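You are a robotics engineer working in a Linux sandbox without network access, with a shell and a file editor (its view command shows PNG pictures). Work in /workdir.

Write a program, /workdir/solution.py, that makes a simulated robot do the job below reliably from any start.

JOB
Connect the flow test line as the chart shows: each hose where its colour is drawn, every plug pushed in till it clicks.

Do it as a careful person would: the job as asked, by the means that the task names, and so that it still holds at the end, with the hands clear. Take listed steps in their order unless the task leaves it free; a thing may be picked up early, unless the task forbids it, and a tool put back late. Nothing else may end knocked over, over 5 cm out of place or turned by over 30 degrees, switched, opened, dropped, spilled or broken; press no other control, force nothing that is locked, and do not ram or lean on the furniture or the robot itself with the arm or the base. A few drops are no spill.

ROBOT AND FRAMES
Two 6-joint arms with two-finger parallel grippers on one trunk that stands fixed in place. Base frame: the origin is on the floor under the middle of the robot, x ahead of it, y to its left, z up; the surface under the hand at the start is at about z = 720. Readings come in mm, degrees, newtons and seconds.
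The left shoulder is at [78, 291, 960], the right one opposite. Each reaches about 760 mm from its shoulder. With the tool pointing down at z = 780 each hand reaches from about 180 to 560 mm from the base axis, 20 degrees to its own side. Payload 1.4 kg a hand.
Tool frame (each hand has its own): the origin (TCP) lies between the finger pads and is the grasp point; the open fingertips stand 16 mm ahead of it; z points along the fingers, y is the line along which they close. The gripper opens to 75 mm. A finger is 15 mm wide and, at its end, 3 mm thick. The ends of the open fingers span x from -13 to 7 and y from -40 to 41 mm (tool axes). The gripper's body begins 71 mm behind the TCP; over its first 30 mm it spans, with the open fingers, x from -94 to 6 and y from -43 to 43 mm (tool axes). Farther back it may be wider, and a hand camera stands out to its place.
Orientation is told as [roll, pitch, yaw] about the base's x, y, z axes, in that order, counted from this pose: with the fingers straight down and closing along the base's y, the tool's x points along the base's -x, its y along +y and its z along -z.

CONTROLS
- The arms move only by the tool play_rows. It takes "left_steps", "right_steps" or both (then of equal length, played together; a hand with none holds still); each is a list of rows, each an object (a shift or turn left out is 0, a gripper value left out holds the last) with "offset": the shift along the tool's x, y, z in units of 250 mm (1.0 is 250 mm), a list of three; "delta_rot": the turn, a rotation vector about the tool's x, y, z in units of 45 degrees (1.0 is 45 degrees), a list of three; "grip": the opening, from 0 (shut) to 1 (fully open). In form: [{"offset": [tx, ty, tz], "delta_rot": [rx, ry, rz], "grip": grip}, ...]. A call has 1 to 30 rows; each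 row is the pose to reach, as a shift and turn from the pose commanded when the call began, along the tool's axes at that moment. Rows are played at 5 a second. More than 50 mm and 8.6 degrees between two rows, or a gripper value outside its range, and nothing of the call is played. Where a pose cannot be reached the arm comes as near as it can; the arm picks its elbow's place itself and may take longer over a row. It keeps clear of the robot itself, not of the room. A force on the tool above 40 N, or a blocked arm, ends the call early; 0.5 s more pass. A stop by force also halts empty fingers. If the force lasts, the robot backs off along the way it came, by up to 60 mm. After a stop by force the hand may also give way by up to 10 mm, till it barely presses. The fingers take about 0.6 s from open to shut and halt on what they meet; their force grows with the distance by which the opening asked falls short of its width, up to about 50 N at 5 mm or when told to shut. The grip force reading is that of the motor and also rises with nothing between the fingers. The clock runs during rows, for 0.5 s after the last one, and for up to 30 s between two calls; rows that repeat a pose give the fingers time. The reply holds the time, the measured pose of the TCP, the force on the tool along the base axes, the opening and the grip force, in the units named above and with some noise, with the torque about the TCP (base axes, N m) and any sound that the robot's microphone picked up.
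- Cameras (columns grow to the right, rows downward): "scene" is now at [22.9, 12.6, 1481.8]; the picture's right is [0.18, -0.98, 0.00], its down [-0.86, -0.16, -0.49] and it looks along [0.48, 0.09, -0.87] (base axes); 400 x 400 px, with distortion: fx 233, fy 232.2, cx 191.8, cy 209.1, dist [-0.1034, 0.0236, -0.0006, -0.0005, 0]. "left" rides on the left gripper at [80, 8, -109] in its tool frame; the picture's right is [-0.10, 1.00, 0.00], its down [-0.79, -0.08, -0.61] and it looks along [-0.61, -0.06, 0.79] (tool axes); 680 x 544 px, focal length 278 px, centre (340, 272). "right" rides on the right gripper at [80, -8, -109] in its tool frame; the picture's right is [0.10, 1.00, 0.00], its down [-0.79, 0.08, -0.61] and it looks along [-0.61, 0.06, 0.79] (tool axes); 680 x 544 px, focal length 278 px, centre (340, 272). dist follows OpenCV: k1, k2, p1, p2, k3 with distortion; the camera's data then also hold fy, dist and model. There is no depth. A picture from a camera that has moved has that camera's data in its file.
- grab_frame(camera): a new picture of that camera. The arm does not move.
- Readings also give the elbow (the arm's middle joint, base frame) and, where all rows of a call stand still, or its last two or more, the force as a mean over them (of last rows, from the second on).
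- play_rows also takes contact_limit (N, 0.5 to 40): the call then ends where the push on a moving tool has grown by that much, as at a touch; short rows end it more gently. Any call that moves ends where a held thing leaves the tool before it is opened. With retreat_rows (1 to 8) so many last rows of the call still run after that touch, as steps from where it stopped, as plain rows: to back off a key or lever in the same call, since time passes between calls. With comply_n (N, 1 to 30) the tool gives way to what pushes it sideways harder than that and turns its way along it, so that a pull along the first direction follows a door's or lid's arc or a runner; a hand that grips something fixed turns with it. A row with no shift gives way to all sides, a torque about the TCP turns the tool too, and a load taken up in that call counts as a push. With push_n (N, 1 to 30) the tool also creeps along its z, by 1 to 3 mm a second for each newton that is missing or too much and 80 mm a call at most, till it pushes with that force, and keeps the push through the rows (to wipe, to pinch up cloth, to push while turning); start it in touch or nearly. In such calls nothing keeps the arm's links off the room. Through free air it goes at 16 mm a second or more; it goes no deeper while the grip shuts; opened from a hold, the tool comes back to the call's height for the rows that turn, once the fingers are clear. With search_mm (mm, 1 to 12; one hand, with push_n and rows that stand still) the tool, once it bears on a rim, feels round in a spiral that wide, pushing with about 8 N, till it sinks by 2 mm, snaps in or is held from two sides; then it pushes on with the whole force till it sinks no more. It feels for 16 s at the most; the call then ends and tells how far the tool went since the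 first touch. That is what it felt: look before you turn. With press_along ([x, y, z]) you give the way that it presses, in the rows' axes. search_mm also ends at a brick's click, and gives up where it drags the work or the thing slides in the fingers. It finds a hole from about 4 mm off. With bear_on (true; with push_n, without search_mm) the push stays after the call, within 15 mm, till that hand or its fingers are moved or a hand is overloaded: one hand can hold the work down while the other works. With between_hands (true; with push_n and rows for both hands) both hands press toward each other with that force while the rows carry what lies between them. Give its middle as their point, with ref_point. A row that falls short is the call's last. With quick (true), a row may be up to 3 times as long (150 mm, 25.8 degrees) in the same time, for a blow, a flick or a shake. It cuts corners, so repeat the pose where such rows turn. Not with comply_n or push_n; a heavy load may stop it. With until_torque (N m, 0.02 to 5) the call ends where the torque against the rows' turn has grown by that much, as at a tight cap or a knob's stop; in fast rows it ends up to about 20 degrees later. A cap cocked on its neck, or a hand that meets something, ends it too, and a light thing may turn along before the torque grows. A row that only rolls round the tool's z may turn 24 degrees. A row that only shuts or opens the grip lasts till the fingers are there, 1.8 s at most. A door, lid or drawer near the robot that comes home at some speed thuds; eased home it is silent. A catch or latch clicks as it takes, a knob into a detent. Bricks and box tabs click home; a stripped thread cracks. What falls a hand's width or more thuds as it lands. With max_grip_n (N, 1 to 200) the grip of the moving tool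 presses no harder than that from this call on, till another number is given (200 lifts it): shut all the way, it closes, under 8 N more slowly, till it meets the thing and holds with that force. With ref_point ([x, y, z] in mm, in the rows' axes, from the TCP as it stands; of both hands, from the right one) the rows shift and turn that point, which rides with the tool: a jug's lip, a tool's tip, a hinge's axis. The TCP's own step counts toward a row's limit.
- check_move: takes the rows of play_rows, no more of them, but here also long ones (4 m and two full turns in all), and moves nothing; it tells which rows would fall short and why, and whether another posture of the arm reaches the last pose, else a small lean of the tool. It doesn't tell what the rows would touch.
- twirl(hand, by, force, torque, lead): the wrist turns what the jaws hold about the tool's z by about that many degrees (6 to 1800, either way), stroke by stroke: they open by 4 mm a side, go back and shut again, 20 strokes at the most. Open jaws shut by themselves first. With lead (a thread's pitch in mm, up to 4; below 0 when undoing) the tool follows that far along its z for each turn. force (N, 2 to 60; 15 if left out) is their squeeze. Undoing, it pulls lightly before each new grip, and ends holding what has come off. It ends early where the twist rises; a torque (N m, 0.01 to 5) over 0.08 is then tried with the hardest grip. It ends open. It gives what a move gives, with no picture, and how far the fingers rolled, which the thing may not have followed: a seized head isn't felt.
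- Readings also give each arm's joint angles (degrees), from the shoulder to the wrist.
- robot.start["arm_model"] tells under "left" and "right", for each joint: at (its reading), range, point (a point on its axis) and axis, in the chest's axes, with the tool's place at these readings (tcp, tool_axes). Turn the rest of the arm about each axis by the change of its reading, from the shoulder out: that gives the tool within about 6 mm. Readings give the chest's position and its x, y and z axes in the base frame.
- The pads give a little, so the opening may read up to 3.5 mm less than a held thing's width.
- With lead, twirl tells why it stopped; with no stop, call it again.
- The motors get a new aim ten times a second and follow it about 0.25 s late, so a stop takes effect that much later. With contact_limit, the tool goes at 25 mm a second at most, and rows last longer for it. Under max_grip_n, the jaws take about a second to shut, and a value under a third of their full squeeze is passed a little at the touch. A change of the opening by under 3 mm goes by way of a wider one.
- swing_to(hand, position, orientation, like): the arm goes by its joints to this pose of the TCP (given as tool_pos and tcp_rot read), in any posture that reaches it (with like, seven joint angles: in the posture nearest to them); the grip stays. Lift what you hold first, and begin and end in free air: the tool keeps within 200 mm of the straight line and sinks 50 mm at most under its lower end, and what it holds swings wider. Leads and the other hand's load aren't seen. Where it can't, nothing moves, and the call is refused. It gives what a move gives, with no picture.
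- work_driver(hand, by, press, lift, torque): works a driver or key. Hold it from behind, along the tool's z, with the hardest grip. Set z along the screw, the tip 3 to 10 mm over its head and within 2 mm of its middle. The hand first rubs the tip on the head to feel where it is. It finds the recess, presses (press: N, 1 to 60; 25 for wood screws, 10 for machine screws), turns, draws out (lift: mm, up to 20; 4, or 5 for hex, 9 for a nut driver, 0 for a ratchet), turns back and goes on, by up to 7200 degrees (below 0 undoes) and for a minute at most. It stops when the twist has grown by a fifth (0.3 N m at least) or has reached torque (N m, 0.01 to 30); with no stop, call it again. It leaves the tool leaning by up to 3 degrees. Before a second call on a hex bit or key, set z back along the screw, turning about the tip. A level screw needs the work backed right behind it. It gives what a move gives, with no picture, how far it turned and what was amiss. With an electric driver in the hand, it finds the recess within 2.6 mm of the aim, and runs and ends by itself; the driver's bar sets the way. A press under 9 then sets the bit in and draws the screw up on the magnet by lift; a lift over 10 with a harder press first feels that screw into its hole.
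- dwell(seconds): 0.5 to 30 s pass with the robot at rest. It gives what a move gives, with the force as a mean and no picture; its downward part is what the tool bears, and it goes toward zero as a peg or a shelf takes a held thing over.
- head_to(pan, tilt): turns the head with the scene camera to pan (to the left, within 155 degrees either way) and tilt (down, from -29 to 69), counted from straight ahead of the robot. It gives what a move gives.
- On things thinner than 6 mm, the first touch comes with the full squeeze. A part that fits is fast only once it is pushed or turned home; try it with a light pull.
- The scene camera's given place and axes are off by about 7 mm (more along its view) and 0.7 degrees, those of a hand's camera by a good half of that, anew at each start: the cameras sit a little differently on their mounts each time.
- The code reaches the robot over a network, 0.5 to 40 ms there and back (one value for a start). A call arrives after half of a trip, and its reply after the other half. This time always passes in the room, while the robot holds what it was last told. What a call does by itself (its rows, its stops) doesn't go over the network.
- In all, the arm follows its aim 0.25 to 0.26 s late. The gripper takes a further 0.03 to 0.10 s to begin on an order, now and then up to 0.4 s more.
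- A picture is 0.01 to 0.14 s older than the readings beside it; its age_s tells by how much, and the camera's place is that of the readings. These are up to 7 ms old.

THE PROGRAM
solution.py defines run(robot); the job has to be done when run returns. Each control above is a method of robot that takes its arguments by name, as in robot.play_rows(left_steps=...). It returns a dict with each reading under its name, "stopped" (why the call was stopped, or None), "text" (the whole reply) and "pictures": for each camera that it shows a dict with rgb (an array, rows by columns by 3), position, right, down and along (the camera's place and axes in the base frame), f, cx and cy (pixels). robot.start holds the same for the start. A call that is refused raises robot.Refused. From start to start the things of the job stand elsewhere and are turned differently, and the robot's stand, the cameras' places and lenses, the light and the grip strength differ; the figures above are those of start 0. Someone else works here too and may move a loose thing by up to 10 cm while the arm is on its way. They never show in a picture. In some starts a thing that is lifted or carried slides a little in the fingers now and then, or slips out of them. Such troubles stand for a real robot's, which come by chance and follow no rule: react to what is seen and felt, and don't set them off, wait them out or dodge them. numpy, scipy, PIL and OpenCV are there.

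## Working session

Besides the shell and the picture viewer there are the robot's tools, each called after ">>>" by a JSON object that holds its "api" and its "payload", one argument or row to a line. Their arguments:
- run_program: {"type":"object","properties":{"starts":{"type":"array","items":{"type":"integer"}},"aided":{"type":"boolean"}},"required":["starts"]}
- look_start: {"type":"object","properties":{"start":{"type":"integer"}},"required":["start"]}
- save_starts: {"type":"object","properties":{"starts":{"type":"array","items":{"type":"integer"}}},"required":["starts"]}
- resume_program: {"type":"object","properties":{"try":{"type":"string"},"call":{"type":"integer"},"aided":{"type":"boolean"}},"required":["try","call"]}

Start 0 reads:
clock: 0.0
left_tool_pos: [290.0, 161.9, 1001.8]
left_tcp_rot: [-0.3, 0.2, -0.3]
left_force: [1.2, 0.1, 0.2]
left_wrist_torque: [0.0, -0.02, -0.02]
left_finger_gap: 75.0
left_gripper_force: 0.1
left_joint angles: [26.6, 7.7, 0.0, 91.4, 80.9, 89.6, 26.3]
left_elbow: [110.1, 274.9, 1222.1]
right_tool_pos: [270.6, -46.4, 1003.3]
right_tcp_rot: [0.3, -0.8, 0.2]
right_force: [-0.3, 0.1, 0.5]
right_wrist_torque: [0.0, 0.02, 0.02]
right_finger_gap: 75.0
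right_gripper_force: 0.0
right_joint angles: [45.0, 19.1, 0.0, 76.8, 83.3, 90.3, 44.9]
right_elbow: [135.1, -224.9, 1209.9]
chest position: [0.1, 0.1, 960.0]
chest axes: [[1.0, 0.0, 0.0], [0.0, 1.0, 0.0], [0.0, 0.0, 1.0]]
head pan, tilt: [10.4, 60.5]
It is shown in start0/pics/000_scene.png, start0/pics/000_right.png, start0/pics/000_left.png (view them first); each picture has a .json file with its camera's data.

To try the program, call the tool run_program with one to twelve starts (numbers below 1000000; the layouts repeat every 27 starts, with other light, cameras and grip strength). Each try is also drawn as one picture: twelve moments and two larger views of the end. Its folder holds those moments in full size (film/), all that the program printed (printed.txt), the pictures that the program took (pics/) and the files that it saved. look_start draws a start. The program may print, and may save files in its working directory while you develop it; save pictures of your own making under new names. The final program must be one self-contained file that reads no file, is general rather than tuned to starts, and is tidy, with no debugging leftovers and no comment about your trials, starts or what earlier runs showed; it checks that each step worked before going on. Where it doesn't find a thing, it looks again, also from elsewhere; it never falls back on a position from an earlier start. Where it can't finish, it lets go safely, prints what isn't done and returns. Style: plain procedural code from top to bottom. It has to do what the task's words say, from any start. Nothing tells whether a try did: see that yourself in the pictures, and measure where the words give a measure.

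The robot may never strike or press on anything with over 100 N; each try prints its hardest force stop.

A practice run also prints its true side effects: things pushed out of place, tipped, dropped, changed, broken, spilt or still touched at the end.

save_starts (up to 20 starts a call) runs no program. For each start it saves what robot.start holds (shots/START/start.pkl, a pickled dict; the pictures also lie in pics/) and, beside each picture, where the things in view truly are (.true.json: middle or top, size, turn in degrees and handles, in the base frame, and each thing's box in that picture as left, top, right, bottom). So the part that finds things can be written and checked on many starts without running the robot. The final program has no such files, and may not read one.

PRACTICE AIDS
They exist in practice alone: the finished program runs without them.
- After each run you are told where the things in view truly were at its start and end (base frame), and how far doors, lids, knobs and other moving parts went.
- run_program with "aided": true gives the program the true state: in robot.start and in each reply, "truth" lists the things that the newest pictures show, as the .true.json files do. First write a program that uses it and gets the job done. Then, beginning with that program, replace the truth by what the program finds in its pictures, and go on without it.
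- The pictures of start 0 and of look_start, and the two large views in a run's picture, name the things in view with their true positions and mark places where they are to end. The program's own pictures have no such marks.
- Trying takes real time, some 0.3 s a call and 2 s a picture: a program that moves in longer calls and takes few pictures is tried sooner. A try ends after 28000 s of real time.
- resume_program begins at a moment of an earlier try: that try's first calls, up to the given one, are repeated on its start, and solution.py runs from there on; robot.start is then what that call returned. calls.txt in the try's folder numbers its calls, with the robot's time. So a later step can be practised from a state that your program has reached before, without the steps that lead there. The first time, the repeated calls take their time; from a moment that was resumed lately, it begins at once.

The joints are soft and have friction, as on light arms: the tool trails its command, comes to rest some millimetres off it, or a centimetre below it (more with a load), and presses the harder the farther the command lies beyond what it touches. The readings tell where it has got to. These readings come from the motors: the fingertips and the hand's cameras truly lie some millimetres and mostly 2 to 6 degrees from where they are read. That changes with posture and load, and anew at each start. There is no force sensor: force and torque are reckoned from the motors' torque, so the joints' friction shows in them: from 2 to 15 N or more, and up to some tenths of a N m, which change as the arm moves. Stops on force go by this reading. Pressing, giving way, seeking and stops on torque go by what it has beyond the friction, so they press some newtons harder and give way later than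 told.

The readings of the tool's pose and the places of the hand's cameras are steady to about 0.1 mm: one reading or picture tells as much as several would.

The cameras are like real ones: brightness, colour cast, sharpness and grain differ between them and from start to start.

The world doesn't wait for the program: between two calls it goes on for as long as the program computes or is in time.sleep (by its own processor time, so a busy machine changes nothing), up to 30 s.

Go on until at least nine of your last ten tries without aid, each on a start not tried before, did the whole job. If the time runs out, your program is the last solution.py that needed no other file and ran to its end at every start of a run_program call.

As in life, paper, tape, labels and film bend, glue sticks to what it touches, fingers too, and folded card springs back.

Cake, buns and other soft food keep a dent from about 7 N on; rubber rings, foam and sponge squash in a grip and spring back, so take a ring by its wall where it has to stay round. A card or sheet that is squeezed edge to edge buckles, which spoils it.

```bash
cd /workdir; ls -laR . | head -50; cat start0/pics/*.json; nproc; free -g; python3 -c "import cv2, scipy, numpy; print(cv2.__version__, scipy.__version__, numpy.__version__)"
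```

```text
.:
total 16
drwxr-xr-x  4 agent agent 4096 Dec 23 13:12 .
drwxr-xr-x 22 root  root  4096 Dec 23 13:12 ..
drwxr-xr-x  2 agent agent 4096 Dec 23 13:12 pics
drwxr-xr-x  3 agent agent 4096 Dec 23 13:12 start0

./pics:
total 8
drwxr-xr-x 2 agent agent 4096 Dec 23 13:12 .
drwxr-xr-x 4 agent agent 4096 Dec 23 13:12 ..

./start0:
total 12
drwxr-xr-x 3 agent agent 4096 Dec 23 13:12 .
drwxr-xr-x 4 agent agent 4096 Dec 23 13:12 ..
drwxr-xr-x 2 agent agent 4096 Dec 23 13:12 pics

./start0/pics:
total 1424
drwxr-xr-x 2 agent agent   4096 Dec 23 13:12 .
drwxr-xr-x 3 agent agent   4096 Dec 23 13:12 ..
-rw-r--r-- 1 agent agent    197 Jan  1  1970 000_left.json
-rw-r--r-- 1 agent agent 554600 Jan  1  1970 000_left.png
-rw-r--r-- 1 agent agent    195 Jan  1  1970 000_right.json
-rw-r--r-- 1 agent agent 619498 Jan  1  1970 000_right.png
-rw-r--r-- 1 agent agent    273 Jan  1  1970 000_scene.json
-rw-r--r-- 1 agent agent 254127 Jan  1  1970 000_scene.png
{"position": [210.1, 170.1, 1112.3], "right": [0.1035, 0.9946, -0.0062], "down": [0.7877, -0.0782, 0.611], "along": [0.6072, -0.0682, -0.7915], "f": 278.5, "cx": 340.0, "cy": 272.0, "age_s": 0.036}{"position": [188.6, -54.9, 1110.8], "right": [-0.0995, 0.9951, 0.0041], "down": [0.7778, 0.0752, 0.624], "along": [0.6206, 0.0653, -0.7814], "f": 278.5, "cx": 340.0, "cy": 272.0, "age_s": 0.036}{"position": [22.9, 12.6, 1481.8], "right": [0.1803, -0.9836, 0.0], "down": [-0.8564, -0.157, -0.4919], "along": [0.4838, 0.0887, -0.8707], "f": 233.0, "cx": 191.8, "cy": 209.1, "fy": 232.2, "dist": [-0.1034, 0.0236, -0.0006, -0.0005, 0], "model": "radial", "age_s": 0.043}2
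               total        used        free      shared  buff/cache   available
Mem:               3           0           3           0           0           3
Swap:              0           0           0
4.12.0 1.16.1 2.3.5
```

View /workdir/start0/pics/000_scene.png

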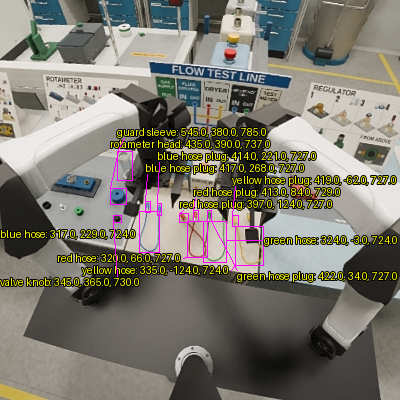

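View /workdir/start0/pics/000_right.png

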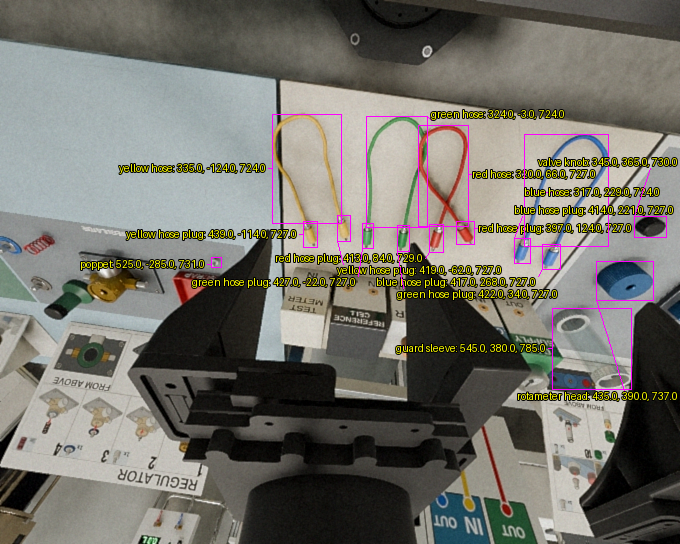

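View /workdir/start0/pics/000_left.png

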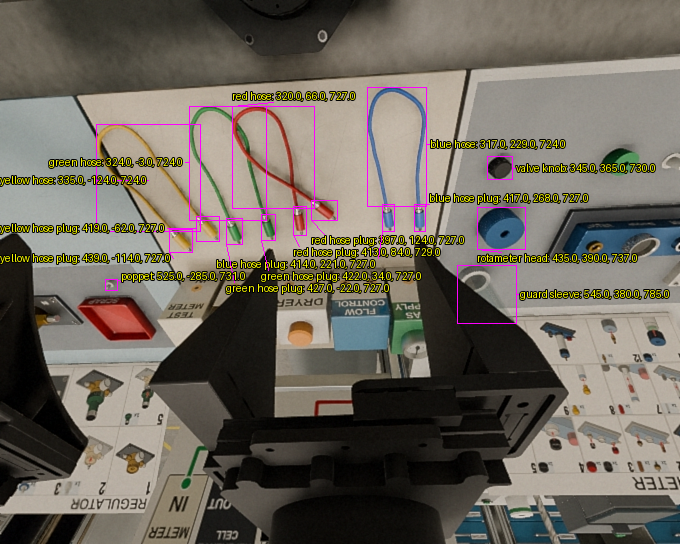

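>>> {"api": "save_starts", "payload": {
  "starts": [0,1,2,3,4,5,6,7,8,9,10,11]
}}

```text
shots/0: start.pkl, pics/000_scene.true.json, pics/000_right.true.json, pics/000_left.true.json
shots/1: start.pkl, pics/000_scene.true.json, pics/000_right.true.json, pics/000_left.true.json
shots/2: start.pkl, pics/000_scene.true.json, pics/000_right.true.json, pics/000_left.true.json
shots/3: start.pkl, pics/000_scene.true.json, pics/000_right.true.json, pics/000_left.true.json
shots/4: start.pkl, pics/000_scene.true.json, pics/000_right.true.json, pics/000_left.true.json
shots/5: start.pkl, pics/000_scene.true.json, pics/000_right.true.json, pics/000_left.true.json
shots/6: start.pkl, pics/000_scene.true.json, pics/000_right.true.json, pics/000_left.true.json
shots/7: start.pkl, pics/000_scene.true.json, pics/000_right.true.json, pics/000_left.true.json
shots/8: start.pkl, pics/000_scene.true.json, pics/000_right.true.json, pics/000_left.true.json
shots/9: start.pkl, pics/000_scene.true.json, pics/000_right.true.json, pics/000_left.true.json
shots/10: start.pkl, pics/000_scene.true.json, pics/000_right.true.json, pics/000_left.true.json
shots/11: start.pkl, pics/000_scene.true.json, pics/000_right.true.json, pics/000_left.true.json
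```

>>> {"api": "look_start", "payload": {
  "start": 1
}}

```text
clock: 0.0
left_tool_pos: [295.5, 152.2, 1029.5]
left_tcp_rot: [-0.6, 0.0, -0.5]
left_force: [-0.7, 0.8, -0.8]
left_wrist_torque: [-0.01, -0.02, -0.04]
left_finger_gap: 74.9
left_gripper_force: 0.0
left_joint angles: [27.7, 10.5, 0.0, 81.8, 87.4, 89.5, 27.2]
left_elbow: [120.0, 268.0, 1219.9]
right_tool_pos: [309.6, -124.6, 1001.7]
right_tcp_rot: [0.0, -0.1, 0.4]
right_force: [-0.2, 0.1, -0.5]
right_wrist_torque: [0.0, -0.03, 0.01]
right_finger_gap: 74.9
right_gripper_force: 0.0
right_joint angles: [31.0, 15.6, 0.0, 81.8, 82.5, 90.1, 30.6]
right_elbow: [138.0, -252.9, 1213.8]
chest position: [0.0, -0.1, 960.0]
chest axes: [[1.0, -0.0004, 0.0], [0.0004, 1.0, 0.0], [0.0, 0.0, 1.0]]
head pan, tilt: [-4.5, 66.4]
pictures: runs/002_start1/pics/000_scene.png, runs/002_start1/pics/000_right.png, runs/002_start1/pics/000_left.png
```

```bash
cd /workdir; ls shots/0 shots/0/pics; cat shots/0/pics/000_scene.true.json; echo; python3 -c "
import pickle
d=pickle.load(open('shots/0/start.pkl','rb'))
for k,v in d.items():
    if k!='pictures': print(k,':',v)
for k,v in d['pictures'].items(): print(k,{a:(b if a!='rgb' else b.shape) for a,b in v.items()})
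"
python3 -c "
from PIL import Image
W=Image.new('RGB',(1600,1200))
for i in range(12):
    W.paste(Image.open(f'shots/{i}/pics/000_scene.png'),(400*(i%4),400*(i//4)))
W.save('pics/scenes.png')
"
```

```text
shots/0:
pics
start.pkl

shots/0/pics:
000_left.json
000_left.png
000_left.true.json
000_right.json
000_right.png
000_right.true.json
000_scene.json
000_scene.png
000_scene.true.json
{"time_s": 0.0, "things": [{"name": "red hose", "centre": [320.0, 66.0, 727.0], "corners": [[276.0, 23.0, 728.0], [392.0, 83.0, 726.0], [383.0, 109.0, 727.0], [264.0, 68.0, 723.0]], "top_z": 732.0, "box": [187, 221, 207, 257]}, {"name": "red hose plug", "centre": [397.0, 124.0, 727.0], "size": [15.0, 15.0, 46.0], "yaw": 136.0, "tilt": 90, "foot_top_z": [719.0, 736.0], "box": [179, 213, 188, 222]}, {"name": "red hose plug", "centre": [413.0, 84.0, 729.0], "size": [15.0, 15.0, 46.0], "yaw": 91.0, "tilt": 96, "foot_top_z": [718.0, 740.0], "box": [193, 210, 198, 221]}, {"name": "yellow hose", "centre": [335.0, -124.0, 724.0], "corners": [[292.0, -166.0, 723.0], [420.0, -122.0, 727.0], [400.0, -69.0, 727.0], [271.0, -119.0, 723.0]], "top_z": 727.0, "box": [235, 226, 263, 265]}, {"name": "yellow hose plug", "centre": [419.0, -62.0, 727.0], "size": [15.0, 15.0, 46.0], "yaw": -69.0, "tilt": 90, "foot_top_z": [720.0, 735.0], "box": [232, 215, 238, 226]}, {"name": "yellow hose plug", "centre": [439.0, -114.0, 727.0], "size": [15.0, 15.0, 46.0], "yaw": -69.0, "tilt": 90, "foot_top_z": [720.0, 735.0]}, {"name": "blue hose", "centre": [317.0, 229.0, 724.0], "corners": [[253.0, 201.0, 723.0], [394.0, 216.0, 727.0], [397.0, 264.0, 727.0], [262.0, 246.0, 723.0]], "top_z": 727.0, "box": [139, 211, 159, 252]}, {"name": "blue hose plug", "centre": [417.0, 268.0, 727.0], "size": [15.0, 15.0, 46.0], "yaw":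 -80.0, "tilt": 90, "foot_top_z": [720.0, 735.0], "box": [145, 201, 150, 212]}, {"name": "blue hose plug", "centre": [414.0, 221.0, 727.0], "size": [15.0, 15.0, 46.0], "yaw": -78.0, "tilt": 90, "foot_top_z": [720.0, 735.0], "box": [157, 203, 161, 215]}, {"name": "green hose", "centre": [324.0, -3.0, 724.0], "corners": [[272.0, -30.0, 723.0], [406.0, -24.0, 727.0], [401.0, 32.0, 727.0], [266.0, 16.0, 723.0]], "top_z": 727.0, "box": [203, 221, 226, 262]}, {"name": "green hose plug", "centre": [422.0, 34.0, 727.0], "size": [15.0, 15.0, 46.0], "yaw": -85.0, "tilt": 90, "foot_top_z": [720.0, 735.0], "box": [207, 210, 211, 221]}, {"name": "green hose plug", "centre": [427.0, -22.0, 727.0], "size": [15.0, 15.0, 46.0], "yaw": -85.0, "tilt": 90, "foot_top_z": [720.0, 735.0]}, {"name": "valve knob", "centre": [345.0, 365.0, 730.0], "size": [24.0, 24.0, 20.0], "yaw": -90.0, "tilt": 0, "foot_top_z": [720.0, 740.0], "box": [113, 215, 121, 222]}, {"name": "rotameter head", "centre": [435.0, 390.0, 737.0], "size": [54.0, 54.0, 34.0], "yaw": -90.0, "tilt": 0, "foot_top_z": [720.0, 754.0], "box": [110, 188, 126, 204]}, {"name": "guard sleeve", "centre": [545.0, 380.0, 785.0], "size": [51.0, 51.0, 130.0], "yaw": -90.0, "tilt": 0, "foot_top_z": [720.0, 850.0], "box": [117, 151, 132, 180]}, {"name": "poppet", "centre": [525.0, -285.0, 731.0], "size": [12.0, 12.0, 21.0], "yaw": -90.0, "tilt": 0, "foot_top_z": [720.0, 741.0]}]}
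stopped : None
text : clock: 0.0
left_tool_pos: [290.0, 161.9, 1001.8]
left_tcp_rot: [-0.3, 0.2, -0.3]
left_force: [1.2, 0.1, 0.2]
left_wrist_torque: [0.0, -0.02, -0.02]
left_finger_gap: 75.0
left_gripper_force: 0.1
left_joint angles: [26.6, 7.7, 0.0, 91.4, 80.9, 89.6, 26.3]
left_elbow: [110.1, 274.9, 1222.1]
right_tool_pos: [270.6, -46.4, 1003.3]
right_tcp_rot: [0.3, -0.8, 0.2]
right_force: [-0.3, 0.1, 0.5]
right_wrist_torque: [0.0, 0.02, 0.02]
right_finger_gap: 75.0
right_gripper_force: 0.0
right_joint angles: [45.0, 19.1, 0.0, 76.8, 83.3, 90.3, 44.9]
right_elbow: [135.1, -224.9, 1209.9]
chest position: [0.1, 0.1, 960.0]
chest axes: [[1.0, 0.0, 0.0], [0.0, 1.0, 0.0], [0.0, 0.0, 1.0]]
head pan, tilt: [10.4, 60.5]
clock : 0.0
left_tool_pos : [290.0, 161.9, 1001.8]
left_tcp_rot : [-0.3, 0.2, -0.3]
left_force : [1.2, 0.1, 0.2]
left_wrist_torque : [0.0, -0.02, -0.02]
left_finger_gap : 75.0
left_gripper_force : 0.1
left_joint angles : [26.6, 7.7, 0.0, 91.4, 80.9, 89.6, 26.3]
left_elbow : [110.1, 274.9, 1222.1]
right_tool_pos : [270.6, -46.4, 1003.3]
right_tcp_rot : [0.3, -0.8, 0.2]
right_force : [-0.3, 0.1, 0.5]
right_wrist_torque : [0.0, 0.02, 0.02]
right_finger_gap : 75.0
right_gripper_force : 0.0
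right_joint angles : [45.0, 19.1, 0.0, 76.8, 83.3, 90.3, 44.9]
right_elbow : [135.1, -224.9, 1209.9]
chest position : [0.1, 0.1, 960.0]
chest axes : [[1.0, 0.0, 0.0], [0.0, 1.0, 0.0], [0.0, 0.0, 1.0]]
head pan, tilt : [10.4, 60.5]
arm_model : {'left': {'at': [26.6, 7.74, 0.0, 91.39, 80.91, 89.64, 26.29], 'range': [[-148.0, 173.0], [-88.0, 118.0], [0.0, 0.0], [2.0, 175.0], [-88.0, 88.0], [2.0, 178.0], [-118.0, 118.0]], 'point': [[60.0, 300.0, -40.9], [77.9, 291.0, 0.0], [77.9, 291.0, 0.0], [109.7, 275.1, 261.6], [334.5, 162.5, 282.0], [369.8, 144.9, 207.9], [334.3, 162.4, 172.7]], 'axis': [[0.0, 0.0, -1.0], [0.4477, 0.8942, 0.0], [0.0, 0.0, 0.0], [0.4477, 0.8942, 0.0], [0.4477, 0.8942, 0.0], [0.8942, -0.4477, -0.0007], [0.0034, 0.0053, 1.0]], 'slides': [False, False, False, False, False, False, False], 'tcp': [289.9, 161.9, 41.8], 'tool_axes': [[-1.0, 0.0054, 0.0034], [0.0054, 1.0, -0.0054], [-0.0034, -0.0053, -1.0]]}, 'right': {'at': [45.02, 19.07, 0.0, 76.83, 83.32, 90.29, 44.87], 'range': [[-148.0, 173.0], [-88.0, 118.0], [0.0, 0.0], [2.0, 175.0], [-88.0, 88.0], [2.0, 178.0], [-118.0, 118.0]], 'point': [[60.0, -300.0, -40.9], [74.1, -285.8, 0.0], [74.1, -285.8, 0.0], [135.1, -224.8, 249.5], [311.7, -48.1, 284.0], [340.3, -19.4, 210.6], [312.9, -47.2, 174.7]], 'axis': [[0.0, 0.0, 1.0], [-0.7074, 0.7068, 0.0], [0.0, 0.0, 0.0], [-0.7074, 0.7068, 0.0], [-0.7074, 0.7068, 0.0], [-0.7068, -0.7073, -0.0137], [0.0133, 0.0061, -0.9999]], 'slides': [False, False, False, False, False, False, False], 'tcp': [270.6, -46.5, 43.2], 'tool_axes': [[-0.9999, -0.0026, -0.0133], [-0.0027, 1.0, 0.0061], [0.0133, 0.0061, -0.9999]]}}
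scene {'position': array([  22.9,   12.6, 1481.8]), 'right': array([ 0.1803, -0.9836,  0.    ]), 'down': array([-0.8564, -0.157 , -0.4919]), 'along': array([ 0.4838,  0.0887, -0.8707]), 'f': 233.0, 'cx': 191.8, 'cy': 209.1, 'fy': 232.2, 'dist': array([-0.1034,  0.0236, -0.0006, -0.0005,  0.    ]), 'model': 'radial', 'age_s': 0.043, 'rgb': (400, 400, 3)}
right {'position': array([ 188.6,  -54.9, 1110.8]), 'right': array([-0.0995,  0.9951,  0.0041]), 'down': array([0.7778, 0.0752, 0.624 ]), 'along': array([ 0.6206,  0.0653, -0.7814]), 'f': 278.5, 'cx': 340.0, 'cy': 272.0, 'age_s': 0.036, 'rgb': (544, 680, 3)}
left {'position': array([ 210.1,  170.1, 1112.3]), 'right': array([ 0.1035,  0.9946, -0.0062]), 'down': array([ 0.7877, -0.0782,  0.611 ]), 'along': array([ 0.6072, -0.0682, -0.7915]), 'f': 278.5, 'cx': 340.0, 'cy': 272.0, 'age_s': 0.036, 'rgb': (544, 680, 3)}
```

View /workdir/pics/scenes.png

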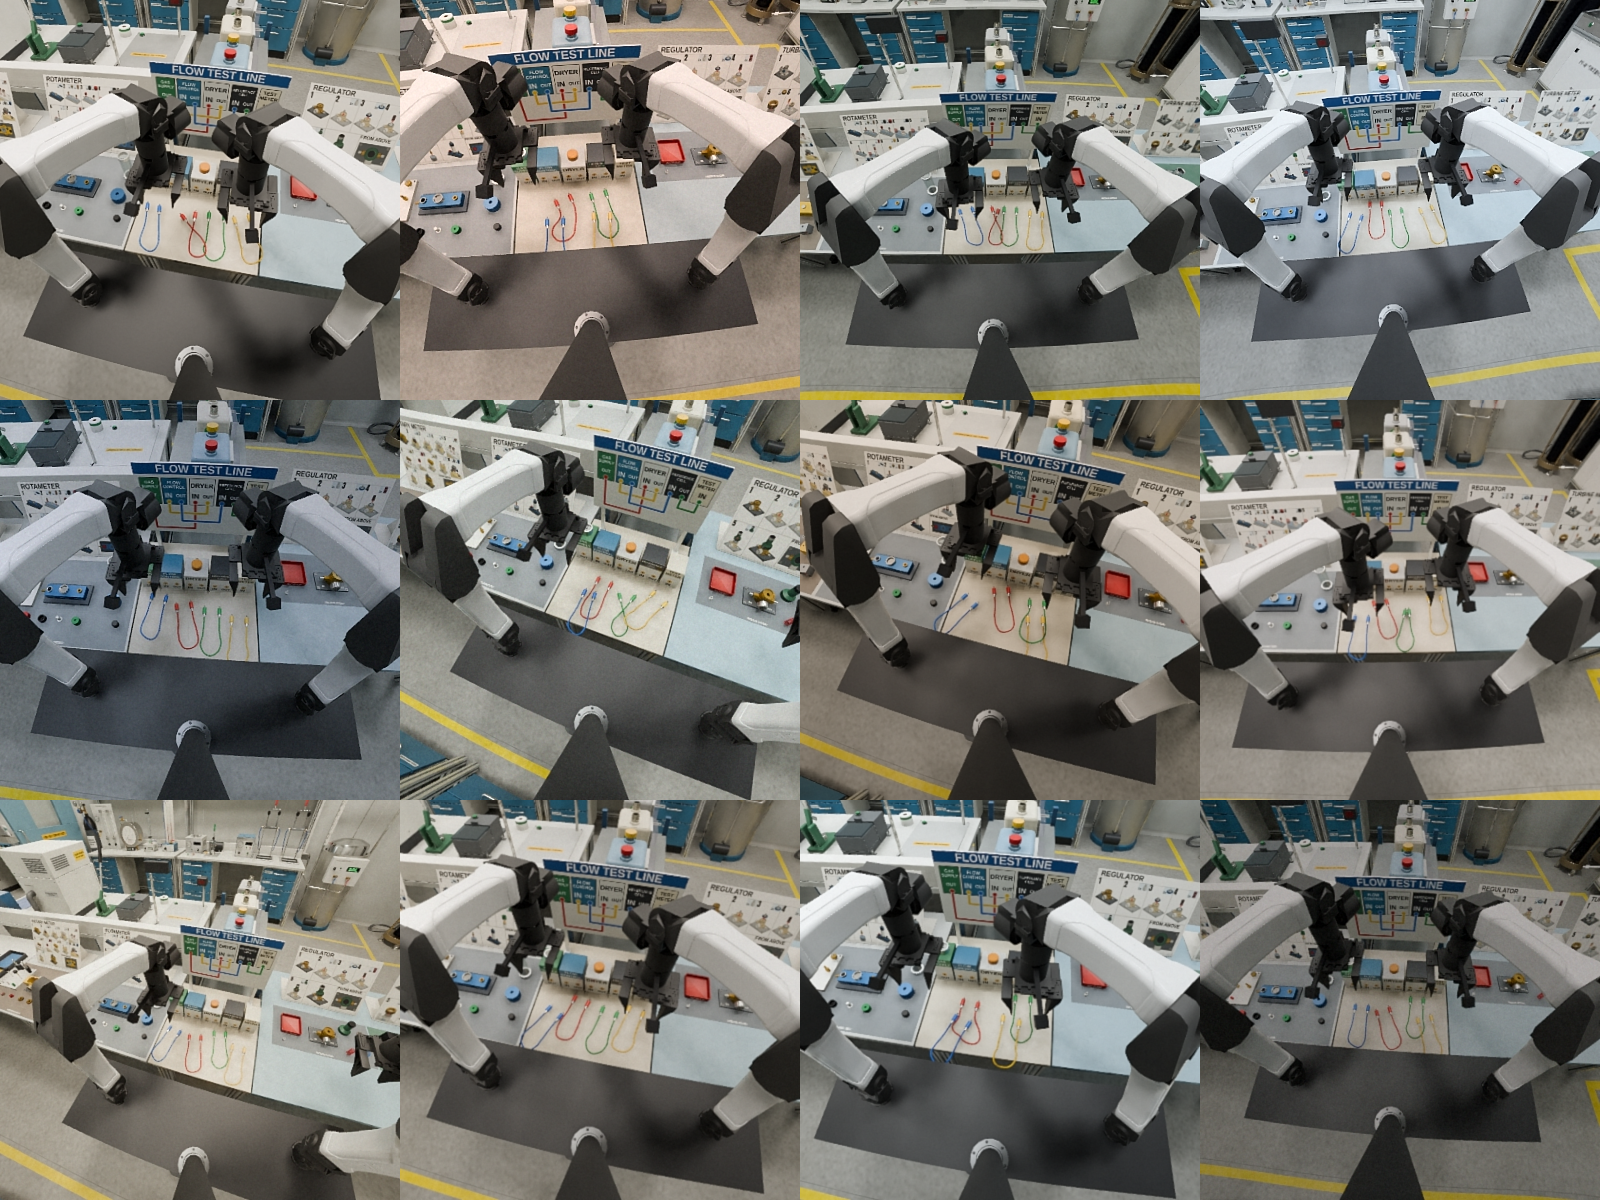

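>>> {"api": "save_starts", "payload": {
  "starts": [12,13,14,15,16,17,18,19,20,21,22,23,24,25,26]
}}

```text
shots/12: start.pkl, pics/000_scene.true.json, pics/000_right.true.json, pics/000_left.true.json
shots/13: start.pkl, pics/000_scene.true.json, pics/000_right.true.json, pics/000_left.true.json
shots/14: start.pkl, pics/000_scene.true.json, pics/000_right.true.json, pics/000_left.true.json
shots/15: start.pkl, pics/000_scene.true.json, pics/000_right.true.json, pics/000_left.true.json
shots/16: start.pkl, pics/000_scene.true.json, pics/000_right.true.json, pics/000_left.true.json
shots/17: start.pkl, pics/000_scene.true.json, pics/000_right.true.json, pics/000_left.true.json
shots/18: start.pkl, pics/000_scene.true.json, pics/000_right.true.json, pics/000_left.true.json
shots/19: start.pkl, pics/000_scene.true.json, pics/000_right.true.json, pics/000_left.true.json
shots/20: start.pkl, pics/000_scene.true.json, pics/000_right.true.json, pics/000_left.true.json
shots/21: start.pkl, pics/000_scene.true.json, pics/000_right.true.json, pics/000_left.true.json
shots/22: start.pkl, pics/000_scene.true.json, pics/000_right.true.json, pics/000_left.true.json
shots/23: start.pkl, pics/000_scene.true.json, pics/000_right.true.json, pics/000_left.true.json
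shots/24: start.pkl, pics/000_scene.true.json, pics/000_right.true.json, pics/000_left.true.json
shots/25: start.pkl, pics/000_scene.true.json, pics/000_right.true.json, pics/000_left.true.json
shots/26: start.pkl, pics/000_scene.true.json, pics/000_right.true.json, pics/000_left.true.json
```

```bash
cd /workdir; python3 -c "
from PIL import Image
im=Image.open('shots/5/pics/000_scene.png').crop((140,20,340,260)).resize((1000,1200),Image.LANCZOS); im.save('pics/z.png')
"
```

```text
(no output)
```

View /workdir/pics/z.png

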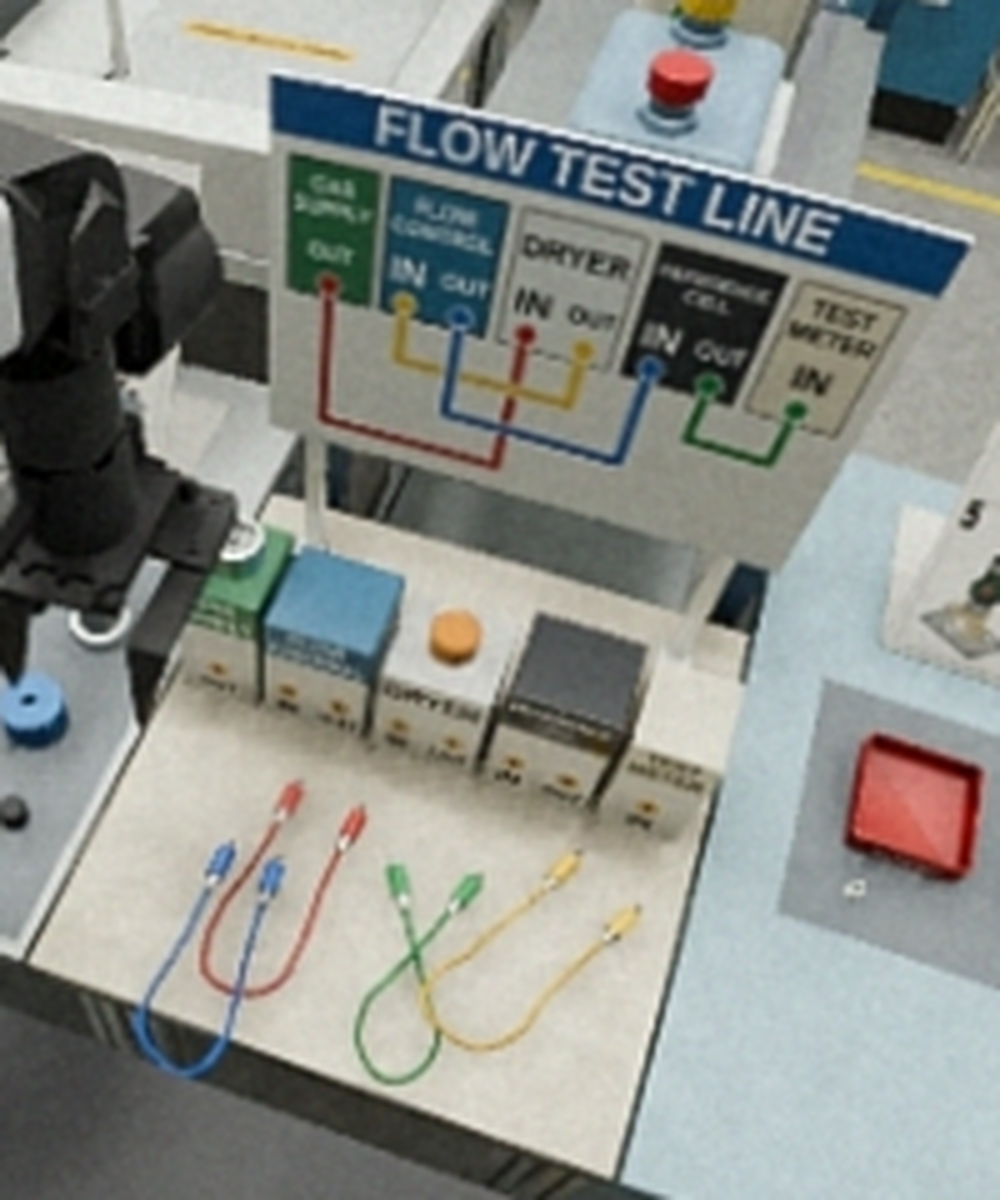

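```bash
cd /workdir; python3 -c "
from PIL import Image
W=Image.new('RGB',(2000,1200))
for i in range(15):
    W.paste(Image.open(f'shots/{i+12}/pics/000_scene.png'),(400*(i%5),400*(i//5)))
W.save('pics/scenes.png')
import json,pickle
for i in range(27):
    T={}
    for c in ['scene','left','right']:
        for t in json.load(open(f'shots/{i}/pics/000_{c}.true.json'))['things']:
            T[(t['name'],tuple(t['centre']))]=t
    d=pickle.load(open(f'shots/{i}/start.pkl','rb'))
    print(i,d['left_tool_pos'],d['right_tool_pos'],d['head pan, tilt'],d['chest position'], [ (k[0],k[1],t['yaw']) for k,t in T.items() if k[0] in('guard sleeve','poppet')])
    print('   ',' | '.join(f\"{k[0][0]} {int(k[1][0])},{int(k[1][1])},{int(k[1][2])} y{int(t['yaw'])} t{t['tilt']}\" for k,t in sorted(T.items()) if 'plug' in k[0]))
"
```

```text
0 [290.0, 161.9, 1001.8] [270.6, -46.4, 1003.3] [10.4, 60.5] [0.1, 0.1, 960.0] [('guard sleeve', (545.0, 380.0, 785.0), -90.0), ('poppet', (525.0, -285.0, 731.0), -90.0)]
    b 414,221,727 y-78 t90 | b 417,268,727 y-80 t90 | g 422,34,727 y-85 t90 | g 427,-22,727 y-85 t90 | r 397,124,727 y136 t90 | r 413,84,729 y91 t96 | y 419,-62,727 y-69 t90 | y 439,-114,727 y-69 t90
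1 [295.5, 152.2, 1029.5] [309.6, -124.6, 1001.7] [-4.5, 66.4] [0.0, -0.1, 960.0] [('guard sleeve', (495.0, 330.0, 785.0), -90.0), ('poppet', (475.0, -335.0, 731.0), -90.0)]
    b 297,77,728 y-93 t86 | b 299,135,727 y-90 t90 | g 388,-31,727 y-79 t90 | g 399,-86,727 y-79 t90 | r 372,100,727 y-69 t90 | r 391,47,727 y-70 t90 | y 305,-91,728 y-95 t87 | y 309,-32,727 y-92 t90
2 [264.2, 74.5, 1002.4] [287.9, -172.4, 1001.8] [-1.3, 60.8] [-0.1, -0.0, 960.1] [('guard sleeve', (545.0, 280.0, 785.0), -90.0), ('poppet', (525.0, -385.0, 731.0), -90.0)]
    b 427,140,727 y-70 t90 | b 438,84,727 y-70 t90 | g 431,-115,727 y-95 t90 | g 436,-60,727 y-95 t90 | r 427,-31,729 y71 t98 | r 438,-6,728 y104 t90 | y 407,-231,727 y-99 t90 | y 416,-175,727 y-99 t90
3 [307.1, 137.5, 1002.0] [282.4, -178.5, 1001.8] [-4.9, 63.4] [0.1, 0.0, 959.9] [('guard sleeve', (495.0, 280.0, 785.0), -90.0)]
    b 360,105,727 y-109 t90 | b 378,158,727 y-109 t90 | g 374,-26,727 y-87 t90 | g 378,-81,727 y-87 t90 | r 423,8,727 y-92 t90 | r 425,64,727 y-92 t90 | y 368,-169,727 y-77 t90 | y 380,-224,727 y-77 t90
4 [288.8, 165.8, 1002.3] [307.5, -123.4, 1001.3] [4.5, 64.4] [0.0, -0.0, 959.9] [('guard sleeve', (495.0, 330.0, 785.0), -90.0), ('poppet', (475.0, -335.0, 731.0), -90.0)]
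    b 414,140,727 y-97 t90 | b 421,196,727 y-97 t90 | g 373,-68,727 y-90 t90 | g 373,-12,727 y-90 t90 | r 381,94,727 y-78 t90 | r 393,39,727 y-78 t90 | y 342,-170,727 y-92 t90 | y 345,-114,727 y-93 t90
5 [309.7, 244.5, 1001.9] [288.3, -422.5, 998.4] [21.0, 67.0] [0.2, 0.1, 959.9] [('guard sleeve', (545.0, 380.0, 785.0), -90.0), ('poppet', (525.0, -285.0, 731.0), -90.0)]
    b 364,151,728 y-85 t88 | b 364,192,727 y-92 t90 | g 399,58,729 y123 t97 | g 410,6,728 y72 t90 | r 432,107,727 y-95 t90 | r 437,163,727 y-95 t90 | y 428,-115,727 y-117 t90 | y 456,-60,727 y-115 t90
6 [298.0, 150.2, 1002.7] [259.2, -89.5, 1001.8] [15.4, 66.0] [0.1, -0.0, 960.0] [('guard sleeve', (495.0, 330.0, 785.0), -90.0)]
    b 326,162,727 y-119 t90 | b 353,211,727 y-119 t90 | g 393,-36,727 y-80 t90 | g 403,-91,727 y-79 t90 | r 405,107,727 y-71 t90 | r 423,55,727 y-71 t90 | y 323,-42,728 y-77 t90 | y 336,-97,727 y-77 t90
7 [264.0, 73.7, 1002.3] [294.5, -155.1, 1002.2] [-0.1, 61.9] [-0.1, 0.0, 959.9] [('guard sleeve', (545.0, 280.0, 785.0), -90.0), ('poppet', (525.0, -385.0, 731.0), -90.0)]
    b 373,86,727 y-94 t90 | b 377,141,727 y-94 t90 | g 403,-67,727 y-104 t90 | g 406,-86,727 y-88 t90 | r 448,64,727 y-74 t90 | r 456,8,727 y-73 t90 | y 470,-174,727 y-89 t90 | y 472,-230,727 y-89 t90
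8 [316.0, 235.4, 1001.4] [289.1, -424.2, 1000.3] [17.7, 53.4] [-0.0, 0.1, 959.9] [('guard sleeve', (545.0, 380.0, 785.0), -90.0), ('poppet', (525.0, -285.0, 731.0), -90.0)]
    b 414,210,727 y-102 t90 | b 425,265,727 y-102 t90 | g 458,48,727 y-78 t90 | g 470,-7,727 y-77 t90 | r 405,157,727 y-78 t90 | r 417,102,727 y-78 t90 | y 411,-105,727 y-90 t90 | y 411,-49,727 y-90 t90
9 [327.3, 222.2, 1001.7] [267.0, -61.2, 1001.7] [11.4, 62.8] [-0.1, 0.0, 960.0] [('guard sleeve', (495.0, 380.0, 785.0), -90.0)]
    b 334,188,727 y-115 t90 | b 358,239,727 y-116 t90 | g 382,-15,727 y-101 t90 | g 393,40,727 y-101 t90 | r 406,99,727 y-103 t90 | r 419,154,727 y-103 t90 | y 403,-112,727 y-104 t90 | y 416,-58,727 y-104 t90
10 [313.0, 240.3, 1001.9] [272.2, -33.9, 1003.2] [7.9, 62.1] [-0.0, 0.0, 960.1] [('guard sleeve', (545.0, 380.0, 785.0), -90.0)]
    b 336,133,728 y-110 t88 | b 356,185,727 y-110 t90 | g 466,-20,727 y-88 t90 | g 469,-76,727 y-87 t90 | r 417,114,727 y-95 t90 | r 422,169,727 y-95 t90 | y 367,-43,728 y-93 t87 | y 378,16,727 y-90 t90
11 [291.0, 162.3, 1030.1] [304.3, -134.2, 1001.4] [4.2, 64.3] [0.0, -0.1, 960.0] [('guard sleeve', (495.0, 330.0, 785.0), -90.0), ('poppet', (475.0, -335.0, 731.0), -90.0)]
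    b 367,128,727 y-91 t90 | b 368,184,727 y-91 t90 | g 419,-107,727 y-92 t90 | g 421,-51,727 y-92 t90 | r 348,87,727 y-69 t90 | r 368,35,727 y-69 t90 | y 325,-86,728 y-74 t87 | y 342,-141,727 y-76 t90
12 [304.0, 135.7, 1002.4] [306.9, -132.4, 1002.4] [-2.9, 61.2] [0.1, 0.1, 960.1] [('guard sleeve', (545.0, 280.0, 785.0), -90.0)]
    b 459,103,727 y-102 t90 | b 471,158,727 y-102 t90 | g 398,-43,727 y-86 t90 | g 401,-99,727 y-86 t90 | r 393,52,727 y-80 t90 | r 403,-3,727 y-80 t90 | y 366,-150,727 y-66 t90 | y 389,-201,727 y-66 t90
13 [307.3, 129.2, 1002.6] [258.3, -91.3, 1001.2] [4.7, 63.6] [0.0, 0.1, 959.9] [('guard sleeve', (495.0, 330.0, 785.0), -90.0), ('poppet', (475.0, -335.0, 731.0), -90.0)]
    b 354,216,727 y-75 t90 | b 368,162,727 y-75 t90 | g 395,-54,727 y-99 t90 | g 405,1,727 y-100 t90 | r 352,105,727 y-85 t90 | r 357,49,727 y-85 t90 | y 383,-111,727 y-86 t90 | y 388,-167,727 y-86 t90
14 [259.7, 82.9, 1002.9] [291.4, -163.2, 1001.8] [-3.6, 61.8] [0.2, 0.2, 959.9] [('guard sleeve', (545.0, 280.0, 785.0), -90.0), ('poppet', (525.0, -385.0, 731.0), -90.0)]
    b 379,160,727 y-83 t90 | b 386,105,727 y-83 t90 | g 437,-45,727 y-88 t90 | g 440,-101,727 y-88 t90 | r 433,-6,727 y-97 t90 | r 439,50,727 y-97 t90 | y 403,-173,727 y-76 t90 | y 417,-227,727 y-76 t90
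15 [273.9, 284.9, 1000.9] [271.1, -44.6, 1002.1] [23.5, 56.0] [0.1, 0.0, 959.9] [('guard sleeve', (545.0, 430.0, 785.0), -90.0)]
    b 436,313,727 y-70 t90 | b 454,261,727 y-70 t90 | g 471,33,727 y-92 t90 | g 474,89,727 y-92 t90 | r 397,187,727 y-80 t90 | r 406,132,727 y-80 t90 | y 387,-59,727 y-95 t90 | y 392,-4,727 y-95 t90
16 [323.9, 228.0, 1001.8] [266.1, -56.3, 1002.6] [15.9, 64.0] [0.0, -0.1, 959.9] [('guard sleeve', (495.0, 380.0, 785.0), -90.0)]
    b 363,250,727 y-82 t90 | b 370,194,727 y-82 t90 | g 382,36,727 y-113 t90 | g 411,92,727 y-113 t90 | r 343,104,728 y-92 t88 | r 346,144,728 y-101 t89 | y 405,-60,727 y-82 t90 | y 413,-116,727 y-82 t90
17 [309.1, 124.3, 1002.8] [291.0, -161.1, 1031.2] [3.1, 60.6] [-0.0, -0.1, 960.2] [('guard sleeve', (545.0, 280.0, 785.0), -90.0)]
    b 416,93,727 y-94 t90 | b 420,149,727 y-94 t90 | g 455,-105,727 y-105 t90 | g 460,-55,727 y-108 t90 | r 440,20,727 y-87 t90 | r 447,49,727 y-97 t90 | y 446,-204,727 y-103 t90 | y 460,-149,727 y-103 t90
18 [281.6, 179.2, 1001.8] [266.3, -57.6, 1002.1] [15.9, 66.2] [0.1, 0.1, 960.1] [('guard sleeve', (495.0, 380.0, 785.0), -90.0), ('poppet', (475.0, -285.0, 731.0), -90.0)]
    b 417,207,727 y-92 t90 | b 419,263,727 y-92 t90 | g 405,-37,727 y-102 t90 | g 417,18,727 y-102 t90 | r 359,98,727 y-104 t90 | r 372,152,727 y-104 t90 | y 331,-69,727 y-84 t90 | y 337,-124,727 y-84 t90
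19 [297.9, 151.3, 1001.9] [307.0, -128.7, 1002.2] [12.3, 62.3] [0.1, 0.1, 959.9] [('guard sleeve', (545.0, 330.0, 785.0), -90.0), ('poppet', (525.0, -335.0, 731.0), -90.0)]
    b 467,158,727 y-121 t90 | b 495,205,727 y-121 t90 | g 386,24,727 y-73 t90 | g 396,-48,728 y-80 t89 | r 431,84,727 y-75 t90 | r 439,0,727 y-88 t90 | y 419,-154,727 y-123 t90 | y 449,-106,727 y-122 t90
20 [287.5, 418.2, 999.6] [320.3, -234.0, 1001.8] [-0.6, 59.4] [0.0, 0.1, 960.1] []
    b 471,36,727 y-113 t90 | b 492,88,727 y-113 t90 | g 392,-139,727 y-104 t90 | g 407,-85,727 y-103 t90 | r 395,-45,727 y-97 t90 | r 401,11,727 y-96 t90 | y 423,-267,727 y-112 t90 | y 444,-215,727 y-112 t90
21 [269.3, 51.9, 1002.9] [285.8, -173.8, 1002.2] [-22.4, 66.0] [-0.1, -0.0, 960.2] [('guard sleeve', (495.0, 230.0, 785.0), -90.0), ('poppet', (475.0, -435.0, 731.0), -90.0)]
    b 370,47,727 y-97 t90 | b 377,102,727 y-97 t90 | g 395,-172,727 y-59 t90 | g 424,-220,727 y-59 t90 | r 379,-2,727 y-72 t90 | r 396,-55,727 y-71 t90 | y 301,-200,727 y-58 t90 | y 332,-248,728 y-60 t87
22 [288.4, 165.6, 1001.8] [303.6, -141.6, 1002.5] [-2.3, 61.7] [-0.0, 0.1, 959.9] [('guard sleeve', (545.0, 330.0, 785.0), -90.0), ('poppet', (525.0, -335.0, 731.0), -90.0)]
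    b 384,185,727 y-89 t90 | b 385,129,727 y-89 t90 | g 409,-21,727 y-83 t90 | g 416,-76,727 y-83 t90 | r 409,89,727 y-89 t90 | r 411,33,727 y-89 t90 | y 384,-118,727 y-71 t90 | y 403,-171,727 y-71 t90
23 [273.8, 447.5, 999.6] [290.3, -166.9, 1002.0] [1.9, 53.3] [0.0, -0.1, 960.1] []
    b 444,102,727 y-90 t90 | b 444,158,727 y-90 t90 | g 415,-125,728 y112 t88 | g 417,-149,729 y75 t98 | r 433,39,727 y-72 t90 | r 447,-14,727 y-71 t90 | y 391,-227,727 y-105 t90 | y 406,-172,727 y-105 t90
24 [316.1, 238.0, 1002.2] [271.4, -38.2, 1001.8] [12.5, 64.8] [0.0, -0.2, 960.1] [('guard sleeve', (495.0, 380.0, 785.0), -90.0)]
    b 308,182,727 y-85 t90 | b 312,125,728 y-87 t87 | g 343,-17,727 y-101 t90 | g 354,38,727 y-101 t90 | r 394,101,727 y-96 t90 | r 400,156,727 y-95 t90 | y 354,-124,727 y-98 t90 | y 362,-69,727 y-98 t90
25 [285.3, 171.3, 1002.0] [262.8, -69.6, 1002.5] [-2.6, 64.5] [-0.0, -0.1, 960.1] [('guard sleeve', (495.0, 380.0, 785.0), -90.0), ('poppet', (475.0, -285.0, 731.0), -90.0)]
    b 416,196,727 y-76 t90 | b 430,142,727 y-76 t90 | g 396,-18,727 y-101 t90 | g 407,37,727 y-101 t90 | r 342,86,727 y-98 t90 | r 347,136,728 y-99 t87 | y 351,-60,727 y-73 t90 | y 368,-114,727 y-73 t90
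26 [321.0, 226.9, 1002.0] [269.0, -42.1, 1002.0] [9.0, 64.1] [0.1, -0.0, 960.0] [('guard sleeve', (495.0, 380.0, 785.0), -90.0)]
    b 417,209,727 y-98 t90 | b 425,264,727 y-98 t90 | g 384,-12,727 y-112 t90 | g 405,39,727 y-112 t90 | r 387,91,727 y-109 t90 | r 405,143,727 y-109 t90 | y 316,-118,727 y-123 t90 | y 347,-71,727 y-123 t90
```

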